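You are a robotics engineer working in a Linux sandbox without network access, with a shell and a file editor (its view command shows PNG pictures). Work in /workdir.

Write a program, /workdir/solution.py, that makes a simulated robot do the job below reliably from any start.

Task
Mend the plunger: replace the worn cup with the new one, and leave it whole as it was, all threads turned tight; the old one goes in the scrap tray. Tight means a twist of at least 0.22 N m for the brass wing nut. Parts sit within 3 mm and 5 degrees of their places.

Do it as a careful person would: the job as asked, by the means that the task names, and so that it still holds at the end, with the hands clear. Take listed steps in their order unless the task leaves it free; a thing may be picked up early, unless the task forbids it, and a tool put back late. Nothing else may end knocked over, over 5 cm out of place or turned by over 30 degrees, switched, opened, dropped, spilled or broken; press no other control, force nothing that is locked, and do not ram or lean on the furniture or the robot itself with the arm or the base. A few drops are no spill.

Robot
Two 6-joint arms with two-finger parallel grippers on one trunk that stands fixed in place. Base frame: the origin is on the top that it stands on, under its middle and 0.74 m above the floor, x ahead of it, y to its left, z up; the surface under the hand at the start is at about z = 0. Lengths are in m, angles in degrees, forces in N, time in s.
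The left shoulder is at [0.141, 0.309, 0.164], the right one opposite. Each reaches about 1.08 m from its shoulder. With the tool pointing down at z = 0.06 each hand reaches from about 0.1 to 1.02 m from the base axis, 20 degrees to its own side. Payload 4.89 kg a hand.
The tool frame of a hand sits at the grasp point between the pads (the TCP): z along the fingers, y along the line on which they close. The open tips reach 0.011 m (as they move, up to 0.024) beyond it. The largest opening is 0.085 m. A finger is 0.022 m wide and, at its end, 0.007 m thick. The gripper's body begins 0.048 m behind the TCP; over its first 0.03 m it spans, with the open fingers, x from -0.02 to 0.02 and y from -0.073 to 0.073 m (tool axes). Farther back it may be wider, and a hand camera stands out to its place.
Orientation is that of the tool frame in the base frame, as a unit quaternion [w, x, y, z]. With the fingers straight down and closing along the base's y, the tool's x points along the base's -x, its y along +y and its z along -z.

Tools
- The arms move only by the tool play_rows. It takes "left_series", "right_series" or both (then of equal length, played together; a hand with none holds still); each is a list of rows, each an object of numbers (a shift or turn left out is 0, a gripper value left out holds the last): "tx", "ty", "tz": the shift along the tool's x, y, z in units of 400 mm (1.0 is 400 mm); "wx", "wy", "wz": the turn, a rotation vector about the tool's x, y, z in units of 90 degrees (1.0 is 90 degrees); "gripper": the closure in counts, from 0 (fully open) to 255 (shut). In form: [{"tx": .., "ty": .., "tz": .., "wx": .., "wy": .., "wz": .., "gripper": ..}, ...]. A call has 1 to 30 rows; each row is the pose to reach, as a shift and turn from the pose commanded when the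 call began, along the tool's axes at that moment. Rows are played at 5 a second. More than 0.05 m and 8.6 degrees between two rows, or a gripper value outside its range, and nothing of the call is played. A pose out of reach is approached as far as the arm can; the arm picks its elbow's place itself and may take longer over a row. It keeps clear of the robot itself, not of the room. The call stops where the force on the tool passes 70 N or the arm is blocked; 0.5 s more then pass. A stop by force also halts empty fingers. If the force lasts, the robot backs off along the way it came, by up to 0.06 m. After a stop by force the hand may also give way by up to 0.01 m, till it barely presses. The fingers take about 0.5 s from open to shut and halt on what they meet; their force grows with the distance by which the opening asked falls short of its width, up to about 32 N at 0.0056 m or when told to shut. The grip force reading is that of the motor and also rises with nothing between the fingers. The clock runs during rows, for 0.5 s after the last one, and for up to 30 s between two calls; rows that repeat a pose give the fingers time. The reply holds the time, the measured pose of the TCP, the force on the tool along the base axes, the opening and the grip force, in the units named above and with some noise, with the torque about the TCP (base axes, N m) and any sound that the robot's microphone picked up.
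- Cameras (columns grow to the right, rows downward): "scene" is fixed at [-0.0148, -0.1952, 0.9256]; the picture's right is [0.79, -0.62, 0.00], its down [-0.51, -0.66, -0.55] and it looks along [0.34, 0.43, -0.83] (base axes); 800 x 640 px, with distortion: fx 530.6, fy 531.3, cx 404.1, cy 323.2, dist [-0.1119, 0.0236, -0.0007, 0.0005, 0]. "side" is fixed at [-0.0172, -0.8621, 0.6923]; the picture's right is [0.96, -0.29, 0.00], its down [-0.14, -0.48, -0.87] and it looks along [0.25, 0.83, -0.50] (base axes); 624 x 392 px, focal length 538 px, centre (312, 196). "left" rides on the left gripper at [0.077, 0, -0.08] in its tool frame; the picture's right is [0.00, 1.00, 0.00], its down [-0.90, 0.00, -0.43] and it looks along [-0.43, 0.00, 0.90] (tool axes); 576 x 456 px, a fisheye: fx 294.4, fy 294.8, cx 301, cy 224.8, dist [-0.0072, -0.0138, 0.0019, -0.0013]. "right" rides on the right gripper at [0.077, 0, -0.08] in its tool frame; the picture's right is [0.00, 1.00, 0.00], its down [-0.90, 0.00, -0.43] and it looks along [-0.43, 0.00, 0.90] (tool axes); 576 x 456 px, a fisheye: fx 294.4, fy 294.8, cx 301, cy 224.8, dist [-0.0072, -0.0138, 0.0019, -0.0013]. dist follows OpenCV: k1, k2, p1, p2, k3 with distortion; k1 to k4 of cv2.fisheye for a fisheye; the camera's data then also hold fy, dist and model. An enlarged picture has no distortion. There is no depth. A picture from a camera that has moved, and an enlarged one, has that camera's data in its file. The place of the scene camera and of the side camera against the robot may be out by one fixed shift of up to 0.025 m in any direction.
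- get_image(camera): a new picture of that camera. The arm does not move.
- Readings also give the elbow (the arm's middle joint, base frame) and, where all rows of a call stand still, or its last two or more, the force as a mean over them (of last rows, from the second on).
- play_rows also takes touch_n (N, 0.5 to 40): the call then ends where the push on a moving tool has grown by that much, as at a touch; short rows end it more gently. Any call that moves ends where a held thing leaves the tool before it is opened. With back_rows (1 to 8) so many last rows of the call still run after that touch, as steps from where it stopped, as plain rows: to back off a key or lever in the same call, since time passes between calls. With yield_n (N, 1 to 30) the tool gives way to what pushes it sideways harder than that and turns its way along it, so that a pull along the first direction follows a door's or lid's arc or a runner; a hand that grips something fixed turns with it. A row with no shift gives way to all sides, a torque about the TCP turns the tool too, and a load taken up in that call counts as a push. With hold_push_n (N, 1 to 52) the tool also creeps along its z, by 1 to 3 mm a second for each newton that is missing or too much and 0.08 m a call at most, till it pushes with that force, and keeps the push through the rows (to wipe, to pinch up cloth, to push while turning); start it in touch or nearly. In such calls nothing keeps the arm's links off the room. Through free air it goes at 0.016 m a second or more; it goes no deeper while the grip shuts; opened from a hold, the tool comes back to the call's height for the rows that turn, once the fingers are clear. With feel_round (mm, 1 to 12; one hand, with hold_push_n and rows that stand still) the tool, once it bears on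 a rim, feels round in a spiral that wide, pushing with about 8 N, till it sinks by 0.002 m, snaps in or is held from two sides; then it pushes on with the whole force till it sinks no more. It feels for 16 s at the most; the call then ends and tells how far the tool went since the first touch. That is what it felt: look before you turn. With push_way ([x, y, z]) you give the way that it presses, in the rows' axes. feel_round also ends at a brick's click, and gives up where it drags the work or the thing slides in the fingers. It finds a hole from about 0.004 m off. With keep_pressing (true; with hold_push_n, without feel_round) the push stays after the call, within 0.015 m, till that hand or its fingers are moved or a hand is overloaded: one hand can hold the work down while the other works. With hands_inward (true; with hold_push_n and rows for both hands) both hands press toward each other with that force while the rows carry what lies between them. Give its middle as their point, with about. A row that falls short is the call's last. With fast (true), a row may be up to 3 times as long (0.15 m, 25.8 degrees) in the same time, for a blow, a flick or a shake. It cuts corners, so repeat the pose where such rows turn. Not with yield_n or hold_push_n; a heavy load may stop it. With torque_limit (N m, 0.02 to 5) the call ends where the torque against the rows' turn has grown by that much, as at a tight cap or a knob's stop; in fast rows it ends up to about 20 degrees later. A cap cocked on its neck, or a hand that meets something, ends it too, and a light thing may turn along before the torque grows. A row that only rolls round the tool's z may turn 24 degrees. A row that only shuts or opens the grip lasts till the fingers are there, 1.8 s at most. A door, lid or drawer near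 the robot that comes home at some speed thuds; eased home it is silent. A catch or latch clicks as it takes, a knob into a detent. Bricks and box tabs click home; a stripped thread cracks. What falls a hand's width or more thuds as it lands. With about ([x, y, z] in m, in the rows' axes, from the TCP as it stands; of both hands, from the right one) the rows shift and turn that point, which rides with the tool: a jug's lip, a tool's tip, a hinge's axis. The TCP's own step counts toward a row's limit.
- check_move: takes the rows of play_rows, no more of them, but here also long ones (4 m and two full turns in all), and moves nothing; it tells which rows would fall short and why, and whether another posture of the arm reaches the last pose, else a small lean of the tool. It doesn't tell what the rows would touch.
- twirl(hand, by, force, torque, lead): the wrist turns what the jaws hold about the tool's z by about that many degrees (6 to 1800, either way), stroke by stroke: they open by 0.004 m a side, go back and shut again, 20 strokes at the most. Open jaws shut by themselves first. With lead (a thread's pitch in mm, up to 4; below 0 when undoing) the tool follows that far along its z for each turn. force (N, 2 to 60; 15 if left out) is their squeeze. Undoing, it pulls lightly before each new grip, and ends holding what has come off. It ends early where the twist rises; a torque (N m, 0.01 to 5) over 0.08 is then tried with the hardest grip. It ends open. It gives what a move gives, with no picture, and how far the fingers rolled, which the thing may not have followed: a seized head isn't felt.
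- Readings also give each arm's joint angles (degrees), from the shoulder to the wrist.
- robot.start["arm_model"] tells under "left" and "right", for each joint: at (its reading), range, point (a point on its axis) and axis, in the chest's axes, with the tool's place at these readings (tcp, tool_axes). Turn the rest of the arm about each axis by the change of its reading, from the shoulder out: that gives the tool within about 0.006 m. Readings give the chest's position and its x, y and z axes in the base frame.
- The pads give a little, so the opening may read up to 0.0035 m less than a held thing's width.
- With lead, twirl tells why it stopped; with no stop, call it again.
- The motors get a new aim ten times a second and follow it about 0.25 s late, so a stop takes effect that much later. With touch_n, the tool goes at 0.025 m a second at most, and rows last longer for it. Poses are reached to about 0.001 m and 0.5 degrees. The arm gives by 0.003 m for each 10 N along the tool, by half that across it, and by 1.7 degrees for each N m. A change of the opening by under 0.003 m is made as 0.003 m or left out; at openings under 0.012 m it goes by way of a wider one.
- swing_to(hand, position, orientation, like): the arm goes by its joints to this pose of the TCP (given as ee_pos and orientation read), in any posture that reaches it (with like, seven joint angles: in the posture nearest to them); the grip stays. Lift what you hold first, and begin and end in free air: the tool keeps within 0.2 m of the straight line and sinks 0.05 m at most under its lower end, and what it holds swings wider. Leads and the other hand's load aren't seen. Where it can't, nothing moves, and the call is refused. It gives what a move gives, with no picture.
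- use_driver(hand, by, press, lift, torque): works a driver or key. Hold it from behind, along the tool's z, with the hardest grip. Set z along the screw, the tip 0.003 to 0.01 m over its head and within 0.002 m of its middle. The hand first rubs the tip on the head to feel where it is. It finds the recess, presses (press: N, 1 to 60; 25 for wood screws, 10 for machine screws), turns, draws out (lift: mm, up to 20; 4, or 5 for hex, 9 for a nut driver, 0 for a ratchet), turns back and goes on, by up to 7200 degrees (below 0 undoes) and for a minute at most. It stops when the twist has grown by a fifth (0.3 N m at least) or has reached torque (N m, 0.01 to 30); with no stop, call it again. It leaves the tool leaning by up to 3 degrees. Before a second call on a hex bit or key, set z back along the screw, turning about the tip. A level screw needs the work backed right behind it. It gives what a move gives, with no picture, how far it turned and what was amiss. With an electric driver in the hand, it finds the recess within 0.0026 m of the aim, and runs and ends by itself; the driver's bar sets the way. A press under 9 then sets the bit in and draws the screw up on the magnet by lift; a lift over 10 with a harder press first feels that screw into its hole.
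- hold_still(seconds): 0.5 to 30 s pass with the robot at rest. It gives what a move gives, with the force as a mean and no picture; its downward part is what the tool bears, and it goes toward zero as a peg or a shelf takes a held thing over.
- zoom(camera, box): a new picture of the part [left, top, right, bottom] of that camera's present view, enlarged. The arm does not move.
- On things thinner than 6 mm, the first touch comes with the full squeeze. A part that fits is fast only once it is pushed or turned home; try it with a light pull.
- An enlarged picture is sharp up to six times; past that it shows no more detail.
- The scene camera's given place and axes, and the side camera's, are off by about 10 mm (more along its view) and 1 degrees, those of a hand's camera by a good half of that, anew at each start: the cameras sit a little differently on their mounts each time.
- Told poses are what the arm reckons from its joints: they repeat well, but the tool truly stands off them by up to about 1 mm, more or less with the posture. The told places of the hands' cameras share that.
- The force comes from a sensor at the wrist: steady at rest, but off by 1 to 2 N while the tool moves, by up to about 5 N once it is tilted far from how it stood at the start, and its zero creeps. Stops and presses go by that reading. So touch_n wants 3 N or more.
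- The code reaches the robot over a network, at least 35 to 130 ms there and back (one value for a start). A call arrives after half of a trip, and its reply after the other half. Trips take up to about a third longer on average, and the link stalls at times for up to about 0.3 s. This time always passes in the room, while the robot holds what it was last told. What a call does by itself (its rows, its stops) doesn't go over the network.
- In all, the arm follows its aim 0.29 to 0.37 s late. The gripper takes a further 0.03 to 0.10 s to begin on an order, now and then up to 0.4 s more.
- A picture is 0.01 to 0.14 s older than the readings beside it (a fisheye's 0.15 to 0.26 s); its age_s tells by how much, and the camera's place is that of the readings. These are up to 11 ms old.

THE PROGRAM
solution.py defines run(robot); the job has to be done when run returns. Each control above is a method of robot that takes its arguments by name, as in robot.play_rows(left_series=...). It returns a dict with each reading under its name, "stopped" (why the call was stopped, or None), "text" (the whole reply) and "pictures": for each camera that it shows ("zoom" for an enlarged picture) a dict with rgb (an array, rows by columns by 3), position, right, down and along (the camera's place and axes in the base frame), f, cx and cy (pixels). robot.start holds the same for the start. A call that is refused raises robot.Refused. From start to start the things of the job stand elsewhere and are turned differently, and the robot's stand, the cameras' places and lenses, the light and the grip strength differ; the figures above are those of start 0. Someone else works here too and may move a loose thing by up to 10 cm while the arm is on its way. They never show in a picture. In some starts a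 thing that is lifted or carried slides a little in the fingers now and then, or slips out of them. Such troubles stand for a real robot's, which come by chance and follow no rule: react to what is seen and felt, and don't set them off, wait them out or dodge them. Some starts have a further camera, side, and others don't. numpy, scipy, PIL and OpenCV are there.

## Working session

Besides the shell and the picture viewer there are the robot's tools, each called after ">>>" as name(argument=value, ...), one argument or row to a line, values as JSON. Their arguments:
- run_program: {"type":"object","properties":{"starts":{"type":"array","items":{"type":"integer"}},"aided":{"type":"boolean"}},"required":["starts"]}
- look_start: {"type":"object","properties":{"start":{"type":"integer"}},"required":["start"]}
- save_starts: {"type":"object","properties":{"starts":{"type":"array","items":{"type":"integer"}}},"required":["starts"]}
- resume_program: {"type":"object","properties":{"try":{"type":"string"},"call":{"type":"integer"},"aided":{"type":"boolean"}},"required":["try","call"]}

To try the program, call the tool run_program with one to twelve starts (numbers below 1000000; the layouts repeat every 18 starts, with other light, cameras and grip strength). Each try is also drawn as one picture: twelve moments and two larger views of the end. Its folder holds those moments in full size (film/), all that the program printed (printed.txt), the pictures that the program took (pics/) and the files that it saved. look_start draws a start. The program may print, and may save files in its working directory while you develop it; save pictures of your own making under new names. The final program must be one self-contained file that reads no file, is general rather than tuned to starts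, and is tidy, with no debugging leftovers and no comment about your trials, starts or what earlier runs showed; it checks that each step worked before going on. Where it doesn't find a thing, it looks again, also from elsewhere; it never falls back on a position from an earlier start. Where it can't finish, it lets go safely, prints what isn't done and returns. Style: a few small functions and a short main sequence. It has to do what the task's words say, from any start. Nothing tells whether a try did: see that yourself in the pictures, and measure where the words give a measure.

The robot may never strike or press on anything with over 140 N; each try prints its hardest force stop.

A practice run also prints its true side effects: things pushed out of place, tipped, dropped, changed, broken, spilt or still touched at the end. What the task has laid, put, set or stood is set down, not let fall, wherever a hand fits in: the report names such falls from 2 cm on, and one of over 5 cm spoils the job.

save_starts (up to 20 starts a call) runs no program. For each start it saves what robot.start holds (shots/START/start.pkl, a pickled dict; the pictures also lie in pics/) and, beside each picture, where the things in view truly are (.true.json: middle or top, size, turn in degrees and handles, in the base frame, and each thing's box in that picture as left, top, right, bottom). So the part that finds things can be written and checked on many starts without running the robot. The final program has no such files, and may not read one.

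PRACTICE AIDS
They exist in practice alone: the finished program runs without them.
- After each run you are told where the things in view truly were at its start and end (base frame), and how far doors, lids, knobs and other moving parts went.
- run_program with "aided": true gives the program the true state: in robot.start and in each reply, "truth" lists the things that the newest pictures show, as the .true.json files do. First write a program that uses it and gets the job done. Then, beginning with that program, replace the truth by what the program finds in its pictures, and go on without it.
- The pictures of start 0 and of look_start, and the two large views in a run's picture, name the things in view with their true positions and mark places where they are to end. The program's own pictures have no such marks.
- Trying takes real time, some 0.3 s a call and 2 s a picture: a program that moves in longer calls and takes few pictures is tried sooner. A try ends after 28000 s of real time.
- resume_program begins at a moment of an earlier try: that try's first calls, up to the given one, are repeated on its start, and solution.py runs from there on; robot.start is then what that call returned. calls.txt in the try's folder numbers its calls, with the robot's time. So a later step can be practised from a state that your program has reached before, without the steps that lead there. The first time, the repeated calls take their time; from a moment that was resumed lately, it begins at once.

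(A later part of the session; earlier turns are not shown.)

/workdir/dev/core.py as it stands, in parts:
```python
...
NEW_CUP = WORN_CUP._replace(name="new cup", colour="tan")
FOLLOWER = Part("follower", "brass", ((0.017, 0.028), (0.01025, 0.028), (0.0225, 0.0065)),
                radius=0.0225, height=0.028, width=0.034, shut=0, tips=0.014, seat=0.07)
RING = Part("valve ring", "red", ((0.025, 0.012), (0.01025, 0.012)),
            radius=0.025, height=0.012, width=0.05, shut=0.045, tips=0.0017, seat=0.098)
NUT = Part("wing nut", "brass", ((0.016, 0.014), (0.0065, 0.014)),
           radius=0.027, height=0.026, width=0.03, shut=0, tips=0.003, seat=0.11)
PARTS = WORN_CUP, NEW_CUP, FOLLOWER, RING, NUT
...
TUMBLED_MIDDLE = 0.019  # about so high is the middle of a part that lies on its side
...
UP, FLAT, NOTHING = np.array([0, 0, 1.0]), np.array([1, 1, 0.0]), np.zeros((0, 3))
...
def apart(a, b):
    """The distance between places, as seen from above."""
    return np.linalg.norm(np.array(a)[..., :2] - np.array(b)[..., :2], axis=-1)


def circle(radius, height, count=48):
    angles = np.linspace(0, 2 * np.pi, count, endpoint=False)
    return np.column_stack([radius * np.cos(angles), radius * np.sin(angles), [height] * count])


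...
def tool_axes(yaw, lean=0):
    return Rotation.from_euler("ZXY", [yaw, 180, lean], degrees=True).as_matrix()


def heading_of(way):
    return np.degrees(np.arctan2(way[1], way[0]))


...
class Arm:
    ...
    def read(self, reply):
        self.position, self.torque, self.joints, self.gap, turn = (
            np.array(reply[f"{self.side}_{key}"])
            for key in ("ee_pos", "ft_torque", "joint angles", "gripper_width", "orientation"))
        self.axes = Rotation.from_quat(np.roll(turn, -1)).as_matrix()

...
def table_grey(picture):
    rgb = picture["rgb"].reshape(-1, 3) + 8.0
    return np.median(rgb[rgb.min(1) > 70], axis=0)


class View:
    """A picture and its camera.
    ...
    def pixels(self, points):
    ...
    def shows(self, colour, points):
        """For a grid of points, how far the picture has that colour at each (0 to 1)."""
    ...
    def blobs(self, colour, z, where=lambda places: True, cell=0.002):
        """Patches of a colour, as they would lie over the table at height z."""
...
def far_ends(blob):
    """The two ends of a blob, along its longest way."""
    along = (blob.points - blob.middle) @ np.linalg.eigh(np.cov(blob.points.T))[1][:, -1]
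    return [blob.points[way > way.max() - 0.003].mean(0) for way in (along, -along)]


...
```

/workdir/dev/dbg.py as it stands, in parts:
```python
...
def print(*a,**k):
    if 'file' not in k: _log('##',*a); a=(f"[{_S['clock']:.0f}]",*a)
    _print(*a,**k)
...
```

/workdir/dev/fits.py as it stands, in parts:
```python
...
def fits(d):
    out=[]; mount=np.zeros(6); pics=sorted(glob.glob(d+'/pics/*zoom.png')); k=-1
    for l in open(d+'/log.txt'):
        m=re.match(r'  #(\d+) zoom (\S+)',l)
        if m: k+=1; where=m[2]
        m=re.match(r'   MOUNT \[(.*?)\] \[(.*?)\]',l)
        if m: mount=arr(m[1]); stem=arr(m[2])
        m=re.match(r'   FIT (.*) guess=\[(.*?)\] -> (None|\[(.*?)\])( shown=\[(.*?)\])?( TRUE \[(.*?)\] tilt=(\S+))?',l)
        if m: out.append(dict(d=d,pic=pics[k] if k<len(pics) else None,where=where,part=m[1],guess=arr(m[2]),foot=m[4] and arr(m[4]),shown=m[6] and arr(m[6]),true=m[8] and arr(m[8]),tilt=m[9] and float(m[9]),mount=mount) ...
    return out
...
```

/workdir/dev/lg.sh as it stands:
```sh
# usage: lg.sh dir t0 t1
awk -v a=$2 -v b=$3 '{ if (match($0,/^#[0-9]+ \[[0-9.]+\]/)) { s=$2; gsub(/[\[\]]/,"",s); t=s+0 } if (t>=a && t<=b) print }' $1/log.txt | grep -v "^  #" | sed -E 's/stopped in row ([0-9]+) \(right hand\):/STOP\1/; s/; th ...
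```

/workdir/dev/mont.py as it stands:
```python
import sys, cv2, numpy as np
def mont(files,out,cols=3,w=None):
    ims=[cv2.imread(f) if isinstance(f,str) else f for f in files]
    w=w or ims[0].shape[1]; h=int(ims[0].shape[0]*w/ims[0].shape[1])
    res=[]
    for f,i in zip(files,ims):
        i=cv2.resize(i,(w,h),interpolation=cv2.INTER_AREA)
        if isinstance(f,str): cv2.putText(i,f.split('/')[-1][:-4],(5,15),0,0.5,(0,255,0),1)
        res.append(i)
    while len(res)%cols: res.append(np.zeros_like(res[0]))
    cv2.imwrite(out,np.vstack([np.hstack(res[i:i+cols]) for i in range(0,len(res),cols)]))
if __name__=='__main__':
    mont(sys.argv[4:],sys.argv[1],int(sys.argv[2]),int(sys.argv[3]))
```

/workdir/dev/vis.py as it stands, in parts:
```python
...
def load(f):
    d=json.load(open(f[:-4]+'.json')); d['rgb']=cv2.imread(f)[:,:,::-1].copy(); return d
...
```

```bash
cd /workdir; for s in 145 146; do echo == $s; bash dev/lg.sh runs/019_start$s 268 340 250 | grep -v "no room" | head -24; done; echo == 130; grep -B6 -A3 "passed its limit" runs/019_start130/log.txt | grep -v "^  #" | cut -c1-260; echo == 141; grep -B4 "held up" runs/019_start141/log.txt | grep -v "^  #" | cut -c1-330
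```

```text
== 145
#192 [268.1] follow/move p=[0.1315,0.2637,0.0676] yaw=149.7 F=[-0.1,0.1,-0.1] Tz=0.01 w=0.0756 g=0.1 
   FIT new cup guess=[0.1306 0.2643 0.0013] -> [0.1333 0.266  0.0014] shown=[1. 1. 1.] TRUE [0.134 0.266 0.   ] tilt=0 yaw=-151.0 err=[-0.7  0.   1.4]
#194 [271.0] grasp/feel p=[0.1328,0.2665,0.0229] yaw=149.7 F=[-0.1,0.0,0.2] Tz=0.0 w=0.0756 g=0.1 
   FIT new cup guess=[0.1333 0.266  0.0014] -> [0.1331 0.266  0.001 ] shown=[1. 1. 1.] TRUE [0.134 0.266 0.   ] tilt=0 yaw=-151.0 err=[-0.9 -0.   1. ]
#196 [272.3] grasp/feel p=[0.1338,0.2658,0.0228] yaw=149.7 F=[-0.1,0.0,0.0] Tz=0.0 w=0.0756 g=0.0 
#197 [273.5] close_on/grip p=[0.1337,0.2658,0.0227] yaw=149.7 F=[-0.1,0.0,-0.2] Tz=0.0 w=0.056 g=19.4 
#198 [275.4] shift/move p=[0.1335,0.2659,0.1996] yaw=149.7 F=[0.2,0.5,-0.7] Tz=-0.02 w=0.056 g=18.6 
   check: 16 refused,last:  row 6,7,8 (row 6: joint 3 at its end (1 is at the shoulder); short by 0.003 m and 15.0 degrees; no 
#216 [278.6] follow/move p=[0.0975,0.2447,0.2002] yaw=149.7 F=[0.5,0.3,-0.1] Tz=-0.01 w=0.056 g=18.7 
#217 [283.4] follow/move p=[0.0974,0.2444,0.1997] yaw=299.7 lean=39.4 F=[0.5,-0.5,-0.4] Tz=-0.04 w=0.056 g=18.3 
#218 [286.2] follow/move p=[0.0976,0.2445,0.2] yaw=359.9 lean=55.3 F=[0.6,0.0,0.0] Tz=-0.08 w=0.056 g=18.7 
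#219 [287.8] follow/move p=[0.0977,0.2445,0.1469] yaw=359.8 lean=55.3 F=[0.6,-0.4,0.1] Tz=-0.02 w=0.056 g=18.5 
#220 [289.0] release/grip p=[0.0976,0.2445,0.1468] yaw=359.8 lean=55.3 F=[0.6,-0.2,0.1] Tz=-0.04 w=0.0752 g=0.1 heard: thud
#221 [290.6] shift/move p=[0.0976,0.2445,0.2] yaw=359.8 lean=55.2 F=[0.5,0.0,0.5] Tz=-0.08 w=0.0752 g=0.1 
## DROPPED new cup (180,[0.226,0.251,0.009])
## Not done: putting on the new cup,and what comes after it.
== 146
#202 [268.3] grasp/feel p=[0.197,0.2793,0.0223] yaw=330.0 F=[0.4,0.3,0.1] Tz=0.0 w=0.0752 g=0.1 
#203 [269.4] close_on/grip p=[0.197,0.2792,0.0223] yaw=330.0 F=[0.4,0.3,0.2] Tz=-0.01 w=0.0564 g=20.2 
#204 [271.3] shift/move p=[0.1973,0.2794,0.201] yaw=330.0 F=[0.4,0.0,-0.6] Tz=-0.02 w=0.0564 g=19.9 
   check: 18 refused,last:  row 7 (row 7: the arm would meet the robot's body; short by 0.029 m and 0.0 degrees; no clear posture
#224 [273.8] follow/move p=[0.2052,0.2797,0.201] yaw=330.0 F=[-0.4,0.4,0.0] Tz=-0.01 w=0.0564 g=20.1 
#225 [276.7] follow/move p=[0.2055,0.2798,0.2012] yaw=14.7 lean=55.1 F=[-0.8,-2.0,-0.2] Tz=0.17 w=0.0564 g=20.4 
#226 [278.2] follow/move p=[0.2055,0.2797,0.1306] yaw=14.7 lean=55.0 F=[-0.4,-2.1,-0.1] Tz=0.21 w=0.0564 g=20.0 
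#227 [279.3] release/grip p=[0.2055,0.2798,0.1305] yaw=14.7 lean=55.0 F=[-0.5,-2.0,0.2] Tz=0.19 w=0.0757 g=0.0 heard: thud
#228 [280.8] shift/move p=[0.2056,0.2798,0.2008] yaw=14.7 lean=55.0 F=[-0.5,-2.1,-0.4] Tz=0.17 w=0.0757 g=0.0 
## DROPPED new cup (0,[0.247,0.294,0.009])
## Not done: putting on the new cup,and what comes after it.
   check: 456 refused,last:  row 3,4 (row 3: the arm would meet the robot's body; short by 0.045 m and 0.0 degrees; another postu
#687 [312.5] follow/move p=[0.2059,0.2788,0.3613] yaw=14.7 lean=55.0 F=[-0.5,-2.0,0.2] Tz=0.16 w=0.0757 g=0.0 
#688 [314.6] follow/move p=[0.1909,0.0794,0.3603] yaw=14.8 lean=54.9 F=[-0.4,-2.2,0.1] Tz=0.19 w=0.0757 g=0.1 
#689 [319.4] follow/move p=[0.1911,0.0799,0.3607] yaw=224.8 lean=12.6 F=[0.4,0.6,0.2] Tz=-0.02 w=0.0757 g=0.1 
#690 [321.7] follow/move p=[0.1907,0.0795,0.3605] yaw=179.8 F=[0.1,0.3,0.1] Tz=-0.03 w=0.0757 g=0.0 
== 130
#1382 [1271.7] start_thread/take/find_upright/rearrange/shift/move p=[0.2916, -0.1089, 0.0203] yaw=164.9 lean=0.0 F=[0.0, -0.7, -0.6] Tz=-0.04 w=0.0727 g=0.1 
#1383 [1273.1] start_thread/take/find_upright/rearrange/grip p=[0.2914, -0.109, 0.0242] yaw=164.8 lean=-0.0 F=[-2.8, -4.7, 9.4] Tz=0.0 w=0.0139 g=24.6 
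#1385 [1275.0] start_thread/take/find_upright/rearrange/set_down/travel/follow/move p=[0.2914, -0.1087, 0.1983] yaw=164.8 lean=-0.0 F=[0.6, -0.6, -1.1] Tz=-0.04 w=0.0139 g=25.1 
#1386 [1276.4] start_thread/take/find_upright/rearrange/set_down/travel/follow/roll p=[0.2914, -0.1086, 0.1983] yaw=209.9 lean=-0.0 F=[0.1, -0.7, -1.7] Tz=-0.02 w=0.0139 g=24.6 
#1387 [1277.8] start_thread/take/find_upright/rearrange/set_down/travel/follow/move p=[0.2326, -0.0651, 0.1981] yaw=209.8 lean=-0.0 F=[0.1, -1.3, -1.6] Tz=-0.02 w=0.0139 g=25.0 
#1388 [1279.5] start_thread/take/find_upright/rearrange/set_down/travel/follow/move p=[0.2324, -0.064, 0.0711] yaw=209.9 lean=-0.0 F=[0.9, -1.1, -1.5] Tz=0.0 w=0.0139 g=24.5 
#1389 [1282.4] start_thread/take/find_upright/rearrange/set_down/feel p=[0.2323, -0.0639, 0.0243] yaw=209.9 lean=0.2 F=[-0.8, -1.2, -1.5] Tz=-0.02 w=0.0139 g=25.0 stopped in row 12 (right hand): the force on the tool passed its limit at 70 N (the readings are 
#1390 [1283.8] start_thread/take/find_upright/rearrange/set_down/release/grip p=[0.2324, -0.0642, 0.025] yaw=209.8 lean=-0.0 F=[-0.1, -1.3, -0.1] Tz=-0.02 w=0.072 g=0.0 
#1391 [1285.9] start_thread/take/find_upright/rearrange/set_down/rise/shift/move p=[0.2322, -0.0641, 0.2003] yaw=209.8 lean=-0.0 F=[-0.2, -1.2, -0.8] Tz=-0.04 w=0.072 g=0.1 
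== 141
   FIT new cup guess=[0.2573 0.4002 0.003 ] -> [0.2572 0.4016 0.0034] shown=[0.48 1.   0.5 ] TRUE [0.257 0.4   0.   ] tilt=180 yaw=-119.0 err=[0.2 1.6 3.4]
#366 [429.4] put_on/take/grasp/grip p=[0.3528, 0.3938, 0.2206] yaw=194.7 lean=-0.0 F=[0.5, 0.1, 1.1] Tz=-0.01 w=0.0748 g=0.1 
   check: 54 refused, last:  row 3, 4, 5, 6 (row 3: the arm would meet the other arm; short by 0.0 m and 11.0 degrees; no clear po
#422 [438.1] put_on/take/grasp/approach/travel/follow/move p=[0.3524, 0.3927, 0.2197] yaw=186.1 lean=4.3 F=[0.1, 0.4, 0.5] Tz=0.0 w=0.0748 g=0.0 right hand out of reach, approached as far as the arm can: row 2 (row 2: joint 3 at its end (1 is at the shoul
## putting on the new cup: the arm was held up on its way
--
#622 [572.3] put_on/take/find_upright/rearrange/set_down/travel/follow/move p=[0.1886, 0.2811, 0.073] yaw=210.0 lean=54.8 F=[1.5, -2.5, 0.2] Tz=-0.26 w=0.056 g=31.5 
#623 [575.5] put_on/take/find_upright/rearrange/set_down/feel p=[0.1889, 0.2819, 0.0207] yaw=210.0 lean=54.7 F=[1.4, -1.9, 1.5] Tz=-0.21 w=0.056 g=31.4 stopped in row 13 (right hand): the force on the tool changed by as much as was asked; the commanded pose now 
#624 [577.0] put_on/take/find_upright/rearrange/set_down/release/grip p=[0.1889, 0.2819, 0.0207] yaw=210.1 lean=54.8 F=[1.6, -2.3, 0.7] Tz=-0.25 w=0.0756 g=0.1 
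#625 [578.7] put_on/take/find_upright/rearrange/set_down/rise/shift/move p=[0.1886, 0.2808, 0.1903] yaw=210.0 lean=54.7 F=[1.2, -1.3, 0.1] Tz=-0.13 w=0.0756 g=0.0 right hand out of reach, approached as far as the arm can: row 4 (row 4: joint 3 at its end (1 is at the shoul
## putting on the new cup: the arm was held up on its way
```

```bash
cd /workdir; bash dev/lg.sh runs/019_start130 350 900 200 | grep -E "ENDS|## |rearrange/(feel)|set_down/feel" | cut -c1-150 | head -40; echo; bash dev/lg.sh runs/019_start132 300 800 200 | grep -E "ENDS|## |rearrange/(feel)|set_down/feel" | cut -c1-150 | head -40
```

```text
## DROPPED follower (162,[0.112,-0.031,0.019])
   ENDS [ 0.0873 -0.0273  0.019 ] [ 0.13   -0.0393  0.019 ] 0.0443 0.00149 [('brass follower',[0.112,-0.031,0.019],162,-86.0)]
#399 [415.8] rearrange/feel p=[0.109,-0.0333,0.0212] yaw=239.9 F=[-0.9,-0.5,0.3] Tz=0.01 w=0.0636 g=0.0 right hand out of reach,approached as far as t
#407 [428.5] set_down/feel p=[0.0387,0.1876,0.0258] yaw=240.4 F=[0.1,-0.8,-1.2] Tz=0.01 w=0.0444 g=24.3 STOP11 the force on the tool changed by as muc
   ENDS [0.0192 0.1882 0.019 ] [0.0614 0.1945 0.019 ] 0.0426 0.00153 [('brass follower',[0.042,0.192,0.014],180,-89.0)]
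#461 [479.3] rearrange/feel p=[0.0407,0.1938,0.0204] yaw=98.5 lean=-14.9 F=[-0.4,-0.2,1.4] Tz=0.02 w=0.0628 g=0.3 STOP15 the force on the tool changed
#472 [497.9] set_down/feel p=[0.1926,0.1307,0.0264] yaw=315.0 lean=55.0 F=[-2.0,-2.4,-2.6] Tz=0.32 w=0.0432 g=23.0 STOP10 the force on the tool change
   ENDS [0.157 0.181 0.019] [0.162 0.229 0.019] 0.0483 0.001 [('brass wing nut',[0.16,0.203,0.013],0,83.0)]
   ENDS [0.199  0.1052 0.019 ] [0.2063 0.1431 0.019 ] 0.0386 0.00108 [('brass follower',[0.2,0.124,0.02],105,88.0)]
#525 [546.2] rearrange/feel p=[0.2018,0.1244,0.0182] yaw=169.0 F=[0.3,0.5,2.1] Tz=0.0 w=0.0628 g=0.1 STOP15 the force on the tool changed by as much a
#534 [562.8] set_down/feel p=[0.0886,0.1572,0.0219] yaw=315.0 lean=55.1 F=[-1.7,-1.8,-2.5] Tz=0.25 w=0.048 g=24.7 STOP11 the force on the tool changed
   ENDS [0.0731 0.1663 0.019 ] [0.1149 0.1618 0.019 ] 0.042 0.00154 []
#583 [610.2] rearrange/feel p=[0.0937,0.1642,0.018] yaw=224.9 F=[-0.5,0.6,1.8] Tz=-0.01 w=0.0631 g=0.0 STOP15 the force on the tool changed by as much
#591 [622.7] set_down/feel p=[0.1751,-0.0453,0.0233] yaw=269.9 F=[0.2,0.0,-1.2] Tz=0.0 w=0.0444 g=24.4 STOP11 the force on the tool changed by as much
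   ENDS [0.1596 0.1751 0.019 ] [0.163  0.2148 0.019 ] 0.0398 0.00099 [('brass wing nut',[0.16,0.203,0.013],0,83.0)]
   ENDS [ 0.1703 -0.0667  0.019 ] [ 0.1775 -0.025   0.019 ] 0.0423 0.00154 [('brass follower',[0.175,-0.045,0.014],180,-27.0)]
#644 [671.6] rearrange/feel p=[0.1758,-0.0465,0.0204] yaw=350.3 lean=-14.6 F=[0.6,0.3,2.6] Tz=0.02 w=0.0628 g=0.6 STOP15 the force on the tool changed
#653 [690.3] set_down/feel p=[0.24,-0.1587,0.0237] yaw=120.2 lean=55.1 F=[1.4,-0.3,-0.8] Tz=0.1 w=0.0432 g=24.3 STOP11 the force on the tool changed b
   ENDS [0.1653 0.1733 0.019 ] [0.164 0.231 0.019] 0.0577 0.00116 [('brass wing nut',[0.16,0.203,0.013],0,83.0)]
   ENDS [ 0.2172 -0.144   0.019 ] [ 0.2548 -0.148   0.019 ] 0.0377 0.00093 [('brass follower',[0.235,-0.15,0.019],104,74.0)]
#708 [738.3] rearrange/feel p=[0.2368,-0.1488,0.0207] yaw=263.6 lean=-14.9 F=[0.5,0.4,-0.2] Tz=0.01 w=0.0628 g=0.3 STOP15 the force on the tool change
#742 [756.6] set_down/feel p=[0.2309,0.2551,0.0225] yaw=344.9 lean=54.9 F=[-1.7,-2.5,-1.2] Tz=0.36 w=0.048 g=25.3 right hand out of reach,approached a
## putting on the follower: the follower will not stand upright
   ENDS [0.154 0.177 0.019] [0.162 0.227 0.019] 0.0506 0.00093 [('brass wing nut',[0.16,0.203,0.013],0,83.0)]
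   ENDS [0.2113 0.2434 0.019 ] [0.2529 0.2434 0.019 ] 0.0416 0.00149 [('brass follower',[0.233,0.245,0.014],180,157.0)]
#775 [778.7] rearrange/feel p=[0.2324,0.2462,0.0209] yaw=270.1 lean=20.0 F=[0.0,0.0,1.4] Tz=0.0 w=0.0631 g=0.5 STOP15 the force on the tool changed by
#787 [792.7] set_down/feel p=[0.1765,0.2741,0.0293] yaw=210.1 lean=-35.0 F=[-1.1,-1.1,-2.6] Tz=0.01 w=0.0439 g=24.6 STOP10 the force on the tool chang
   ENDS [0.156 0.177 0.019] [0.1626 0.2269 0.019 ] 0.0503 0.00099 [('brass wing nut',[0.16,0.203,0.013],0,83.0)]
   ENDS [0.174  0.2612 0.019 ] [0.1806 0.2986 0.019 ] 0.0379 0.00108 [('brass follower',[0.176,0.282,0.02],105,113.0)]
#822 [814.5] rearrange/feel p=[0.1752,0.2813,0.0201] yaw=169.9 lean=-15.0 F=[-0.3,-1.1,0.9] Tz=0.04 w=0.0636 g=0.7 STOP15 the force on the tool change
#853 [833.6] set_down/feel p=[0.0666,0.2299,0.0217] yaw=344.9 lean=54.9 F=[-2.6,-1.7,-2.5] Tz=0.24 w=0.0473 g=24.1 STOP11 the force on the tool change
   ENDS [0.0601 0.1987 0.019 ] [0.073  0.2399 0.019 ] 0.0431 0.00154 []
#906 [887.1] rearrange/feel p=[0.0684,0.2184,0.02] yaw=342.7 lean=-14.8 F=[0.7,-0.4,2.0] Tz=-0.03 w=0.0631 g=0.1 STOP15 the force on the tool changed 

   ENDS [ 0.1671 -0.0162  0.019 ] [0.216 0.01  0.019] 0.0555 0.0025 [('new cup',[0.191,-0.005,0.017],161,28.0),('brass wing nut',[0.216,0.007,0.013],0
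#282 [350.2] rearrange/feel p=[0.1896,-0.0006,0.032] yaw=300.0 lean=30.1 F=[-1.5,-1.6,0.7] Tz=0.09 w=0.0751 g=0.1 STOP13 the force on the tool changed
#290 [363.9] set_down/feel p=[0.2156,0.1598,0.0345] yaw=270.1 lean=29.8 F=[-0.8,0.2,1.2] Tz=0.04 w=0.0564 g=24.3 STOP13 the force on the tool changed 
   ENDS [0.1849 0.1523 0.019 ] [0.2349 0.1563 0.019 ] 0.0502 0.00217 [('new cup',[0.211,0.155,0.009],180,7.0)]
#350 [418.1] rearrange/feel p=[0.2096,0.1542,0.0167] yaw=274.5 F=[-0.1,0.6,-0.1] Tz=-0.03 w=0.0751 g=0.0 STOP15 the force on the tool changed by as mu
#358 [431.4] set_down/feel p=[0.2256,0.0745,0.0362] yaw=269.9 lean=54.8 F=[-0.8,0.3,-0.3] Tz=0.07 w=0.0564 g=24.6 STOP9 the force on the tool changed 
## putting on the new cup: the new cup is not where it was
## putting on the new cup: the new cup is not where it was
   ENDS [0.2279 0.0208 0.019 ] [0.2234 0.0731 0.019 ] 0.0525 0.00238 [('new cup',[0.228,0.048,0.017],161,4.0),('brass wing nut',[0.217,0.01,0.013],0,7
#447 [507.4] rearrange/feel p=[0.2262,0.0477,0.0146] yaw=255.0 F=[-0.9,0.4,2.0] Tz=0.0 w=0.0755 g=0.5 STOP15 the force on the tool changed by as much 
#455 [520.6] set_down/feel p=[0.2382,-0.1026,0.02] yaw=194.9 F=[-1.0,0.1,2.1] Tz=0.0 w=0.0564 g=24.7 STOP12 the force on the tool changed by as much a
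## putting on the new cup: the new cup is not where it was
## putting on the new cup: the new cup is not where it was
   ENDS [ 0.2158 -0.0994  0.019 ] [ 0.2661 -0.1051  0.019 ] 0.0506 0.00208 [('new cup',[0.241,-0.103,0.009],180,-55.0)]
#597 [636.2] rearrange/feel p=[0.2421,-0.0959,0.0179] yaw=263.7 lean=50.2 F=[-1.3,1.4,1.1] Tz=0.18 w=0.0751 g=0.2 STOP15 the force on the tool changed
#605 [652.9] set_down/feel p=[0.1235,0.2355,0.0369] yaw=359.9 lean=-35.0 F=[0.6,2.5,-0.6] Tz=0.21 w=0.0564 g=24.1 STOP10 the force on the tool changed
## DROPPED follower (105,[0.141,0.215,0.02])
   ENDS [0.149 0.199 0.019] [0.136  0.2367 0.019 ] 0.0399 0.00118 [('brass follower',[0.141,0.215,0.02],105,-101.0)]
#701 [756.7] rearrange/feel p=[0.1417,0.2168,0.0193] yaw=179.9 F=[-0.3,1.1,1.3] Tz=-0.02 w=0.0598 g=0.0 STOP15 the force on the tool changed by as muc
#709 [769.1] set_down/feel p=[0.0531,0.2164,0.0236] yaw=179.8 F=[-0.6,1.1,-0.8] Tz=0.01 w=0.0323 g=24.7 STOP11 the force on the tool changed by as muc
```

```bash
cd /workdir; cat > /tmp/att.py <<'E'
import sys,glob,re
sys.path.insert(0,'/workdir/dev')
import numpy as np, cv2
from core import *
from vis import load
from mont import mont
ims=[]
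name=sys.argv[1]; part={'follower':FOLLOWER,'nut':NUT}[name]
for d in sorted(glob.glob('/workdir/runs/01[789]_*')+glob.glob('/workdir/runs/02*')):
    L=open(d+'/log.txt').read()
    mount=np.array(re.findall(r'MOUNT \[(.*?)\] \[(.*?)\]',L)[-1][0].split(),float)
    pics=sorted(glob.glob(d+'/pics/*.png'),key=lambda f:int(f.split('/')[-1].split('_')[0]))
    num={int(f.split('/')[-1].split('_')[0]):f for f in pics if 'right' in f}
    n=None; c=0
    for l in L.split('\n'):
        m=re.match(r'  #(\d+) get_image .*attitude',l)
        if m: n=int(m.group(1))
        m=re.match(r"   ENDS .*\[\('brass (follower|wing nut)', \[(.*?)\], (\d+), (.*?)\)",l)
        if m and n and name in m.group(1) and 60<int(m.group(3))<170 and c<4:
            ks=[k for k in num if abs(k-n)<=1]
            if not ks: continue
            p=load(num[min(ks,key=lambda k:abs(k-n))]); c+=1
            for k in('position','right','down','along'): p[k]=np.array(p[k])
            v=View(p,mount,table_grey(p)); t=np.array(eval(m.group(2)))
            bl=[b for b in v.blobs('brass',TUMBLED_MIDDLE) if apart(b.middle,t)<0.02]
            if not bl: continue
            b=bl[0]; x,y=np.mgrid[-0.04:0.04:0.0004,-0.04:0.04:0.0004]
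            g=t*FLAT+np.dstack([x,y,np.full_like(x,0.019)])
            im=np.ascontiguousarray(cv2.remap(p['rgb'],np.float32(v.pixels(g)),None,cv2.INTER_CUBIC)[:,:,::-1])
            px=lambda q:(int((q[1]-t[1]+0.04)/0.0004),int((q[0]-t[0]+0.04)/0.0004))
            for q in b.points: cv2.circle(im,px(q),0,(255,0,0),-1)
            e=far_ends(b); mid=np.mean(e,0); ac=np.cross(UP,e[1]-e[0]); w=np.copysign(1,ac@(mid-b.middle))*ac
            top=-w if part is FOLLOWER else w
            cv2.line(im,px(e[0]),px(e[1]),(0,0,255)); cv2.arrowedLine(im,px(mid),px(mid+top*0.6),(0,255,0),2)
            cv2.putText(im,f"{d[-3:]} t{m.group(3)} {(v.place-t)[:2].round(2)}",(2,12),0,0.4,(0,0,0)); ims.append(im)
print(len(ims)); mont(ims[:32],'/tmp/m.png',8,230)
E
python3 /tmp/att.py follower; cp /tmp/m.png /tmp/m1.png; python3 /tmp/att.py nut
```

```text
4
9
```

View /tmp/m1.png

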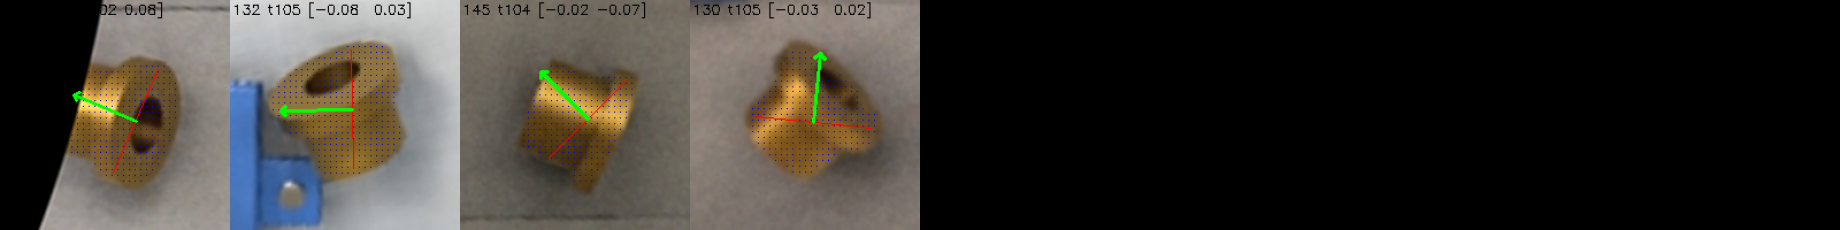

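View /tmp/m.png

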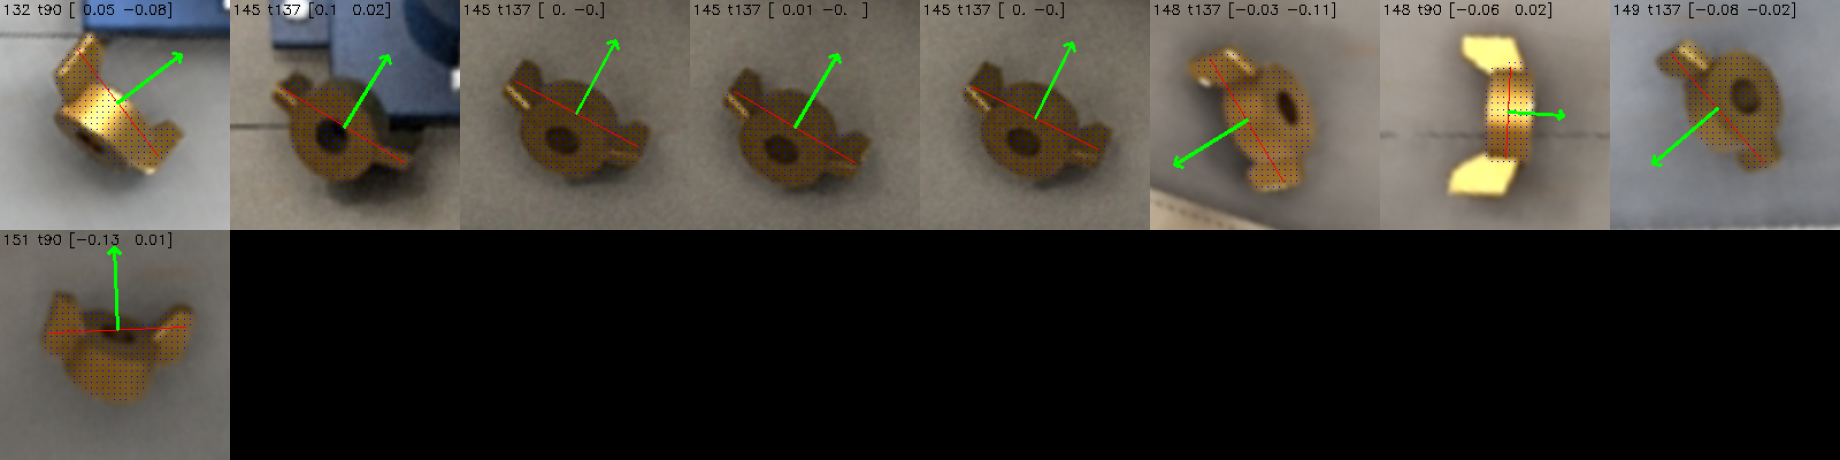

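```bash
cd /workdir; ls runs/019_start130/pics/*.png | wc -l; grep -c "get_image\|zoom" runs/019_start130/log.txt; ls runs/019_start130/pics/ | grep png | sort -n | sed -n '40,60p' | tr '\n' ' '; grep -n "get_image" runs/019_start130/log.txt | sed -n '10,22p' | cut -c1-120; cat runs/019_start130/pics/$(ls runs/019_start130/pics | grep right.json | sort -n | tail -1) | head -c 600
```

```text
320
316
308_zoom.png 309_right.png 314_right.png 315_zoom.png 322_zoom.png 324_zoom.png 331_zoom.png 341_right.png 342_zoom.png 348_zoom.png 350_zoom.png 358_zoom.png 363_zoom.png 364_right.png 365_zoom.png 372_zoom.png 374_zoom.png 385_right.png 390_zoom.png 391_right.png 392_zoom.png 228:  #269 get_image wide 
234:  #274 get_image put_on/take/find_upright/find/on_table/wide 
238:  #279 get_image put_on/take/find_upright/find/on_table/views/wide 
265:  #304 get_image put_on/take/find_upright/find/on_table/wide 
290:  #326 get_image take/find_upright/find/on_table/wide 
311:  #346 get_image wide 
317:  #351 get_image put_on/take/find_upright/find/on_table/wide 
323:  #357 get_image put_on/take/find_upright/find/on_table/views/wide 
329:  #363 get_image put_on/take/find_upright/find/on_table/views/wide 
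333:  #367 get_image put_on/take/find_upright/find/on_table/views/wide 
337:  #371 get_image put_on/take/find_upright/find/on_table/views/wide 
341:  #376 get_image put_on/take/find_upright/find/on_table/views/wide 
345:  #380 get_image put_on/take/find_upright/find/on_table/views/wide 
{"position": [0.0673, 0.1826, 0.3085], "right": [-0.6999, 0.7142, 0.0021], "down": [0.6202, 0.6093, -0.4943], "along": [-0.3543, -0.3446, -0.8694], "f": 294.4, "cx": 301.0, "cy": 224.8, "fy": 294.8, "dist": [-0.0072, -0.0138, 0.0019, -0.0013], "model": "fisheye", "age_s": 0.164}
```

```bash
cd /workdir; cat > /tmp/att2.py <<'E'
import sys,glob,re,time,pickle,os
sys.path.insert(0,'/workdir/dev')
import numpy as np, cv2
from core import *
from vis import load
from mont import mont
def cases():
    out=[]
    for d in sorted(glob.glob('/workdir/runs/01[789]_*')+glob.glob('/workdir/runs/02*')):
        L=open(d+'/log.txt').read()
        mount=np.array(re.findall(r'MOUNT \[(.*?)\] \[(.*?)\]',L)[-1][0].split(),float)
        pics=[f for f in sorted(glob.glob(d+'/pics/*.png'),key=lambda f:int(f.split('/')[-1].split('_')[0])) if '/000_' not in f]
        k=-1; att=False; cnt={}
        for l in L.split('\n'):
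            if re.match(r'  #\d+ (get_image|zoom)',l): k+=1; att='attitude' in l
            m=re.match(r"   ENDS .*?\[\('(.*?)', \[(.*?)\], (\d+), (.*?)\)",l)
            if m and att and int(m.group(3))>20:
                cnt[m.group(1)]=cnt.get(m.group(1),0)+1
                if cnt[m.group(1)]<=7: out.append((d[-3:],pics[k],mount,m.group(1),np.array(eval(m.group(2))),int(m.group(3))))
                att=False
    return out
def shape(part):
    if part is NUT:
        P=np.vstack([circle(0.016,0,12),circle(0.016,0.014,12)]+[circle(r,z,2) for r,z in ((0.019,0.017),(0.021,0.019),(0.023,0.021),(0.025,0.024),(0.02,0.011),(0.025,0.017))])
    elif part is FOLLOWER: P=np.vstack([circle(0.0225,0,12),circle(0.0225,0.0065,12),circle(0.017,0.028,12)])
    else: P=np.vstack([circle(part.radius-0.002,0,12),circle(part.radius,part.height,12)])
    return P-UP*part.height/2
def attitude(view,part,blob):
    turns=np.array(list(product(range(0,360,10),(90,105,137,180),(63,90,117))))
    P=Rotation.from_euler('ZYZ',turns,degrees=True).as_matrix()@shape(part).T
    P=P.transpose(0,2,1); up=-P[...,2].min(1)
    ray=(blob.middle-view.place)/(blob.middle-view.place)[2]
    off=np.array([(x,y,0) for x,y in product(np.arange(-0.006,0.0061,0.0015),repeat=2)])
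    mids=blob.middle+(up-blob.middle[2])[:,None]*ray
    sc=np.array([view.shows(part.colour,P+(mids+o)[:,None]).mean(1) for o in off])
    o,t=np.unravel_index(sc.argmax(),sc.shape)
    return mids[t]+off[o],turns[t],P[t]+mids[t]+off[o],sc.max()
if __name__=='__main__':
  C=cases()
  for name,part,out in (('brass follower',FOLLOWER,'/tmp/m1.png'),('brass wing nut',NUT,'/tmp/m.png')):
    ims=[]
    for d,f,mount,nm,t,tilt in C:
        if nm!=name or len(ims)>=32: continue
        p=load(f)
        for k in('position','right','down','along'): p[k]=np.array(p[k])
        v=View(p,mount,table_grey(p))
        bl=[b for b in v.blobs('brass',TUMBLED_MIDDLE) if apart(b.middle,t)<0.02]
        if not bl: continue
        b=bl[0]; x,y=np.mgrid[-0.04:0.04:0.0004,-0.04:0.04:0.0004]
        g=t*FLAT+np.dstack([x,y,np.full_like(x,0.019)])
        im=np.ascontiguousarray(cv2.remap(p['rgb'],np.float32(v.pixels(g)),None,cv2.INTER_CUBIC)[:,:,::-1])
        def px(q):
            q=v.place+(q-v.place)*(0.019-v.place[2])/(q[2]-v.place[2]); return (int((q[1]-t[1]+0.04)/0.0004),int((q[0]-t[0]+0.04)/0.0004))
        e=far_ends(b); mid=np.mean(e,0); ac=np.cross(UP,e[1]-e[0]); w=np.copysign(1,ac@(mid-b.middle))*ac
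        top=-w if part is FOLLOWER else w
        cv2.arrowedLine(im,px(mid),px(mid+top*0.5),(0,0,255),1)
        t0=time.time(); m,turn,P,s=attitude(v,part,b); t0=time.time()-t0
        for q in P: cv2.circle(im,px(q),1,(255,0,0),-1)
        cv2.arrowedLine(im,px(m),px(m+tool_axes(turn[0])[:,0]*0.03),(0,255,0),2)
        cv2.putText(im,f"{d} t{tilt}>{turn[1]} {s:.2f} e{apart(m,t)*1000:.0f}",(2,12),0,0.45,(0,0,0)); ims.append(im)
    print(len(ims),t0); mont(ims,out,8,230)
E
python3 /tmp/att2.py
```

```text
24 0.6956477165222168
32 0.838503360748291
```

View /tmp/m1.png

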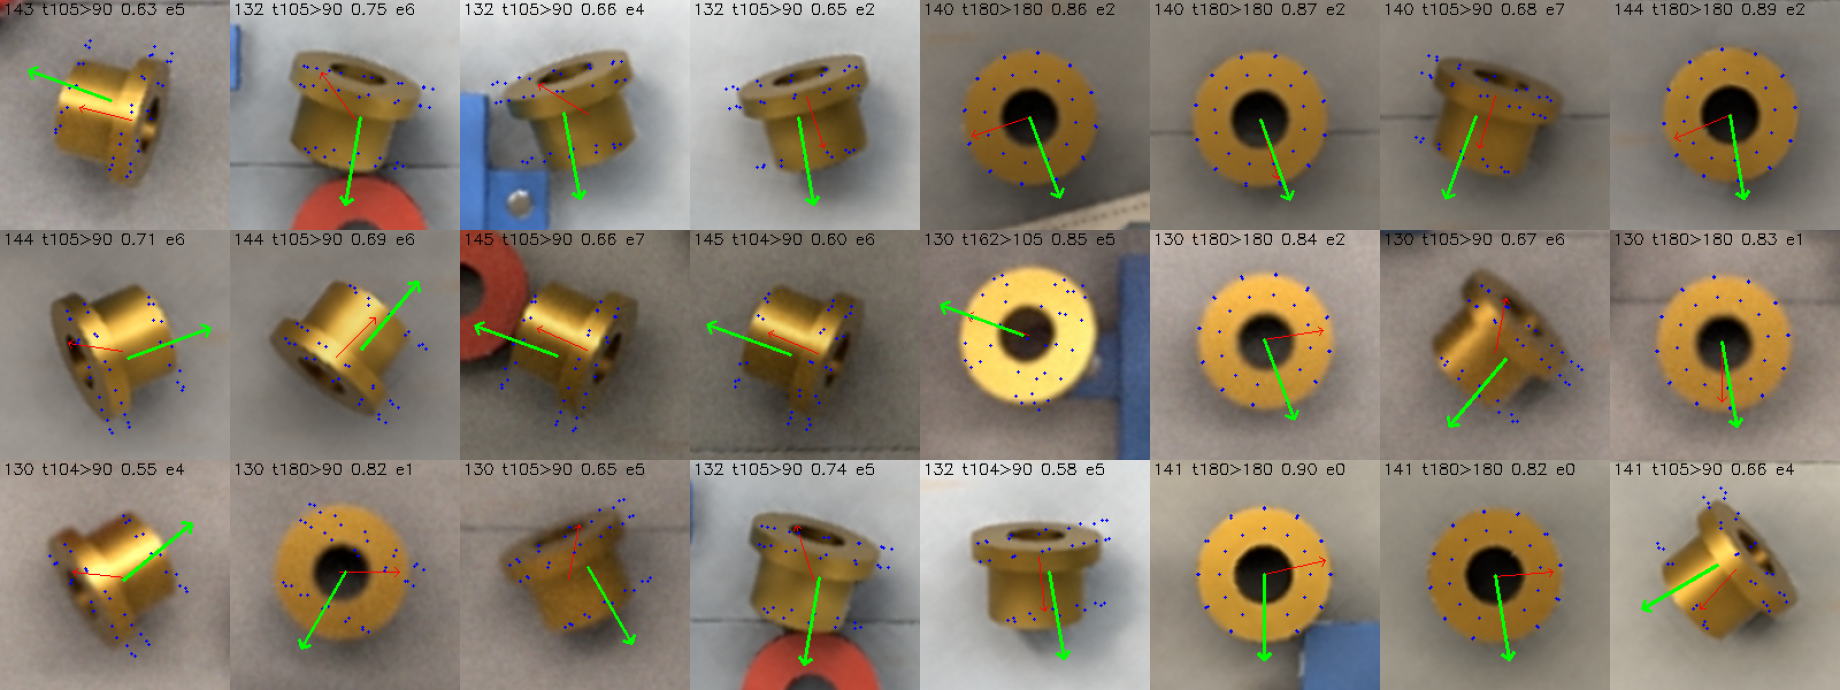

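View /tmp/m.png

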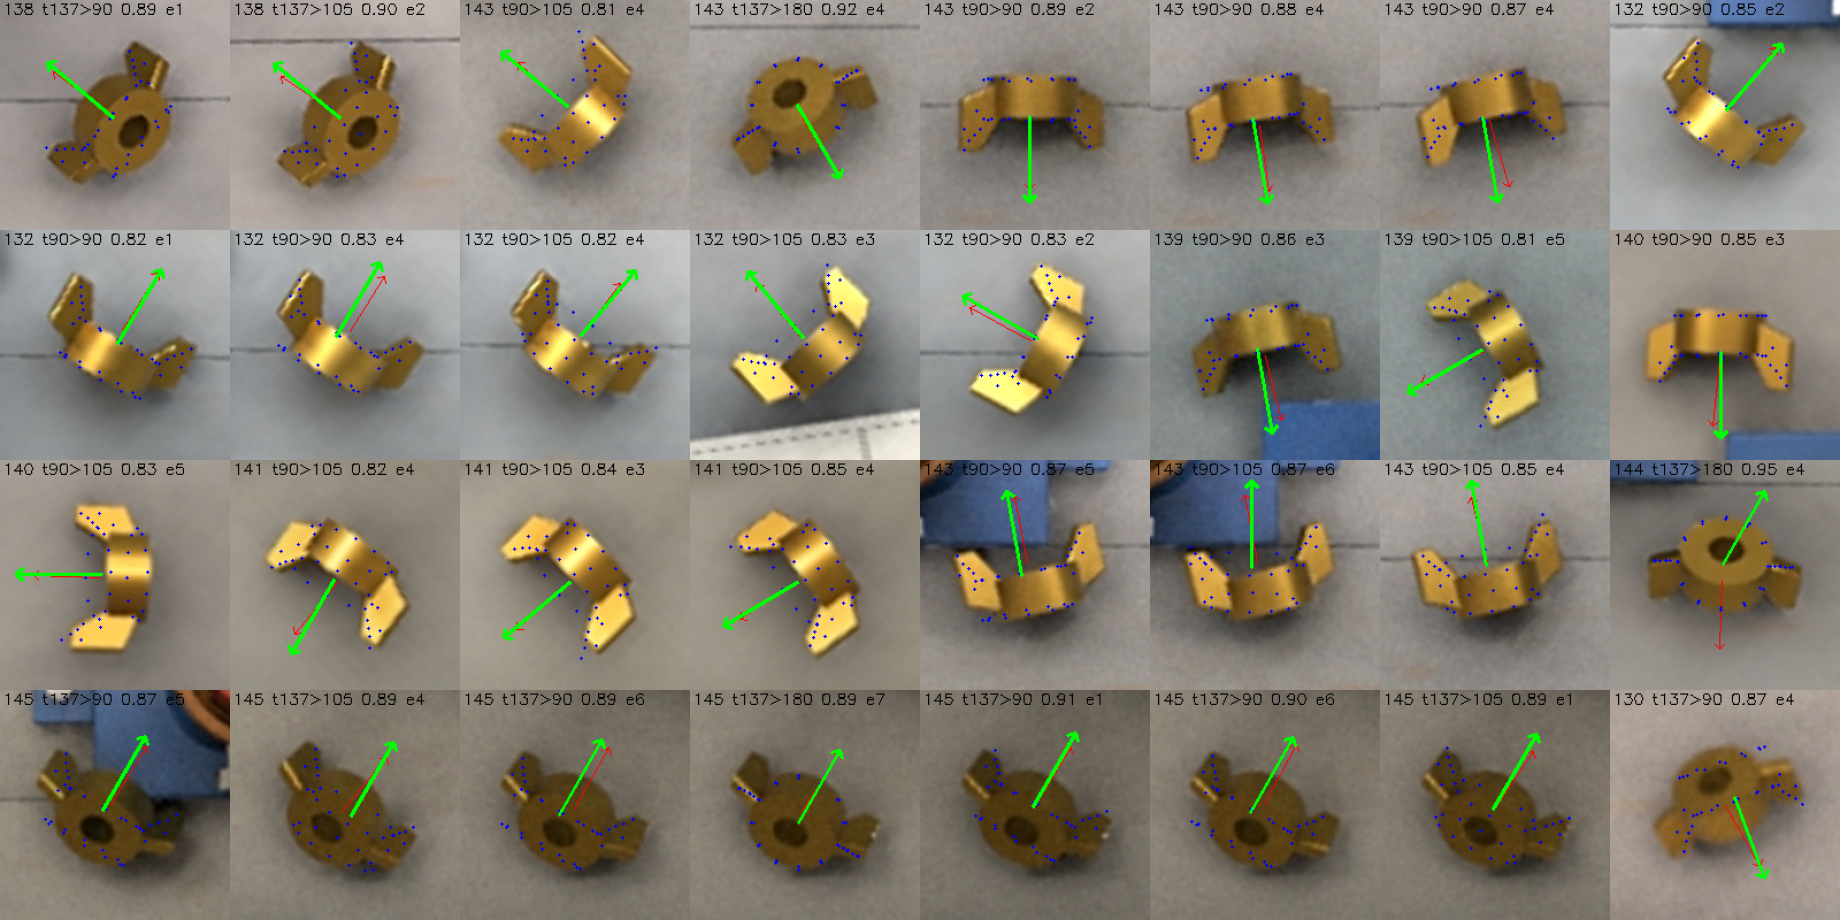

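```bash
cd /workdir; cat > /tmp/att3.py <<'E'
import sys; sys.path.insert(0,'/tmp')
from att2 import *
C=cases(); D=[]
for d,f,mount,nm,t,tilt in C:
    part={'brass follower':FOLLOWER,'brass wing nut':NUT,'new cup':NEW_CUP,'red valve ring':RING}.get(nm)
    if part is None or tilt>150: continue
    p=load(f)
    for k in('position','right','down','along'): p[k]=np.array(p[k])
    v=View(p,mount,table_grey(p))
    bl=[b for b in v.blobs(part.colour,TUMBLED_MIDDLE) if apart(b.middle,t)<0.02]
    if not bl: continue
    b=bl[0]; e=far_ends(b); mid=np.mean(e,0); ac=np.cross(UP,e[1]-e[0]); w=np.copysign(1,ac@(mid-b.middle))*ac
    ref=attitude(v,part,b)[1][0] if part is FOLLOWER else heading_of(w)
    D.append((part,v,b,ref,t,tilt,mid))
print({p.name:sum(x[0] is p for x in D) for p in PARTS})
RIDGE=(0.019, 0.017), (0.021, 0.019), (0.023, 0.021), (0.025, 0.024)
def simple(v,part,b,offs,tilt,shr,nw):
    P=np.vstack([circle(*e,12) for e in part.edges]+([circle(*e,2) for e in RIDGE*nw] if part is NUT else []))-UP*part.height/2
    H=np.arange(0,360,10)
    R=Rotation.from_euler('ZYZ',[(h,tilt,90) for h in H],degrees=True).as_matrix()
    pts=b.middle+shr*P@R.transpose(0,2,1)
    sc=np.array([v.shows(part.colour,pts+(x,y,0)).mean(1) for x,y in product(offs,offs)])
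    o,h=np.unravel_index(sc.argmax(),sc.shape)
    return H[h]
for offs in ([0],[-.003,0,.003],[-.004,-.002,0,.002,.004]):
  for tilt in (90,105):
    for shr in (1,0.9):
        out=[]
        for part in (FOLLOWER,NUT,RING,NEW_CUP):
            err=np.array([abs((simple(v,p,b,offs,tilt,shr,3)-ref+180)%360-180) for p,v,b,ref,t,_,_ in D if p is part])
            if part in(RING,NEW_CUP): err=np.minimum(err,180-err)
            if len(err): out.append(f"{part.name} bad={int((err>25).sum())}/{len(err)} med={np.median(err):.0f}")
        print(len(offs),tilt,shr,out)
E
python3 /tmp/att3.py
```

```text
{'worn cup': 0, 'new cup': 4, 'follower': 15, 'valve ring': 8, 'wing nut': 47}
1 90 1 ['follower bad=0/15 med=10', 'wing nut bad=0/47 med=3', 'valve ring bad=0/8 med=4', 'new cup bad=0/4 med=4']
1 90 0.9 ['follower bad=1/15 med=10', 'wing nut bad=0/47 med=4', 'valve ring bad=0/8 med=5', 'new cup bad=0/4 med=4']
1 105 1 ['follower bad=2/15 med=10', 'wing nut bad=0/47 med=3', 'valve ring bad=0/8 med=4', 'new cup bad=2/4 med=25']
1 105 0.9 ['follower bad=0/15 med=10', 'wing nut bad=0/47 med=4', 'valve ring bad=0/8 med=5', 'new cup bad=0/4 med=14']
3 90 1 ['follower bad=2/15 med=10', 'wing nut bad=0/47 med=7', 'valve ring bad=0/8 med=5', 'new cup bad=0/4 med=4']
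3 90 0.9 ['follower bad=1/15 med=10', 'wing nut bad=0/47 med=4', 'valve ring bad=0/8 med=6', 'new cup bad=0/4 med=5']
3 105 1 ['follower bad=3/15 med=0', 'wing nut bad=0/47 med=8', 'valve ring bad=0/8 med=4', 'new cup bad=0/4 med=4']
3 105 0.9 ['follower bad=1/15 med=10', 'wing nut bad=0/47 med=6', 'valve ring bad=0/8 med=5', 'new cup bad=0/4 med=4']
5 90 1 ['follower bad=3/15 med=10', 'wing nut bad=0/47 med=10', 'valve ring bad=0/8 med=5', 'new cup bad=0/4 med=4']
5 90 0.9 ['follower bad=0/15 med=10', 'wing nut bad=0/47 med=6', 'valve ring bad=0/8 med=8', 'new cup bad=0/4 med=5']
5 105 1 ['follower bad=3/15 med=10', 'wing nut bad=0/47 med=9', 'valve ring bad=0/8 med=4', 'new cup bad=0/4 med=6']
5 105 0.9 ['follower bad=1/15 med=10', 'wing nut bad=0/47 med=5', 'valve ring bad=0/8 med=5', 'new cup bad=0/4 med=4']
```

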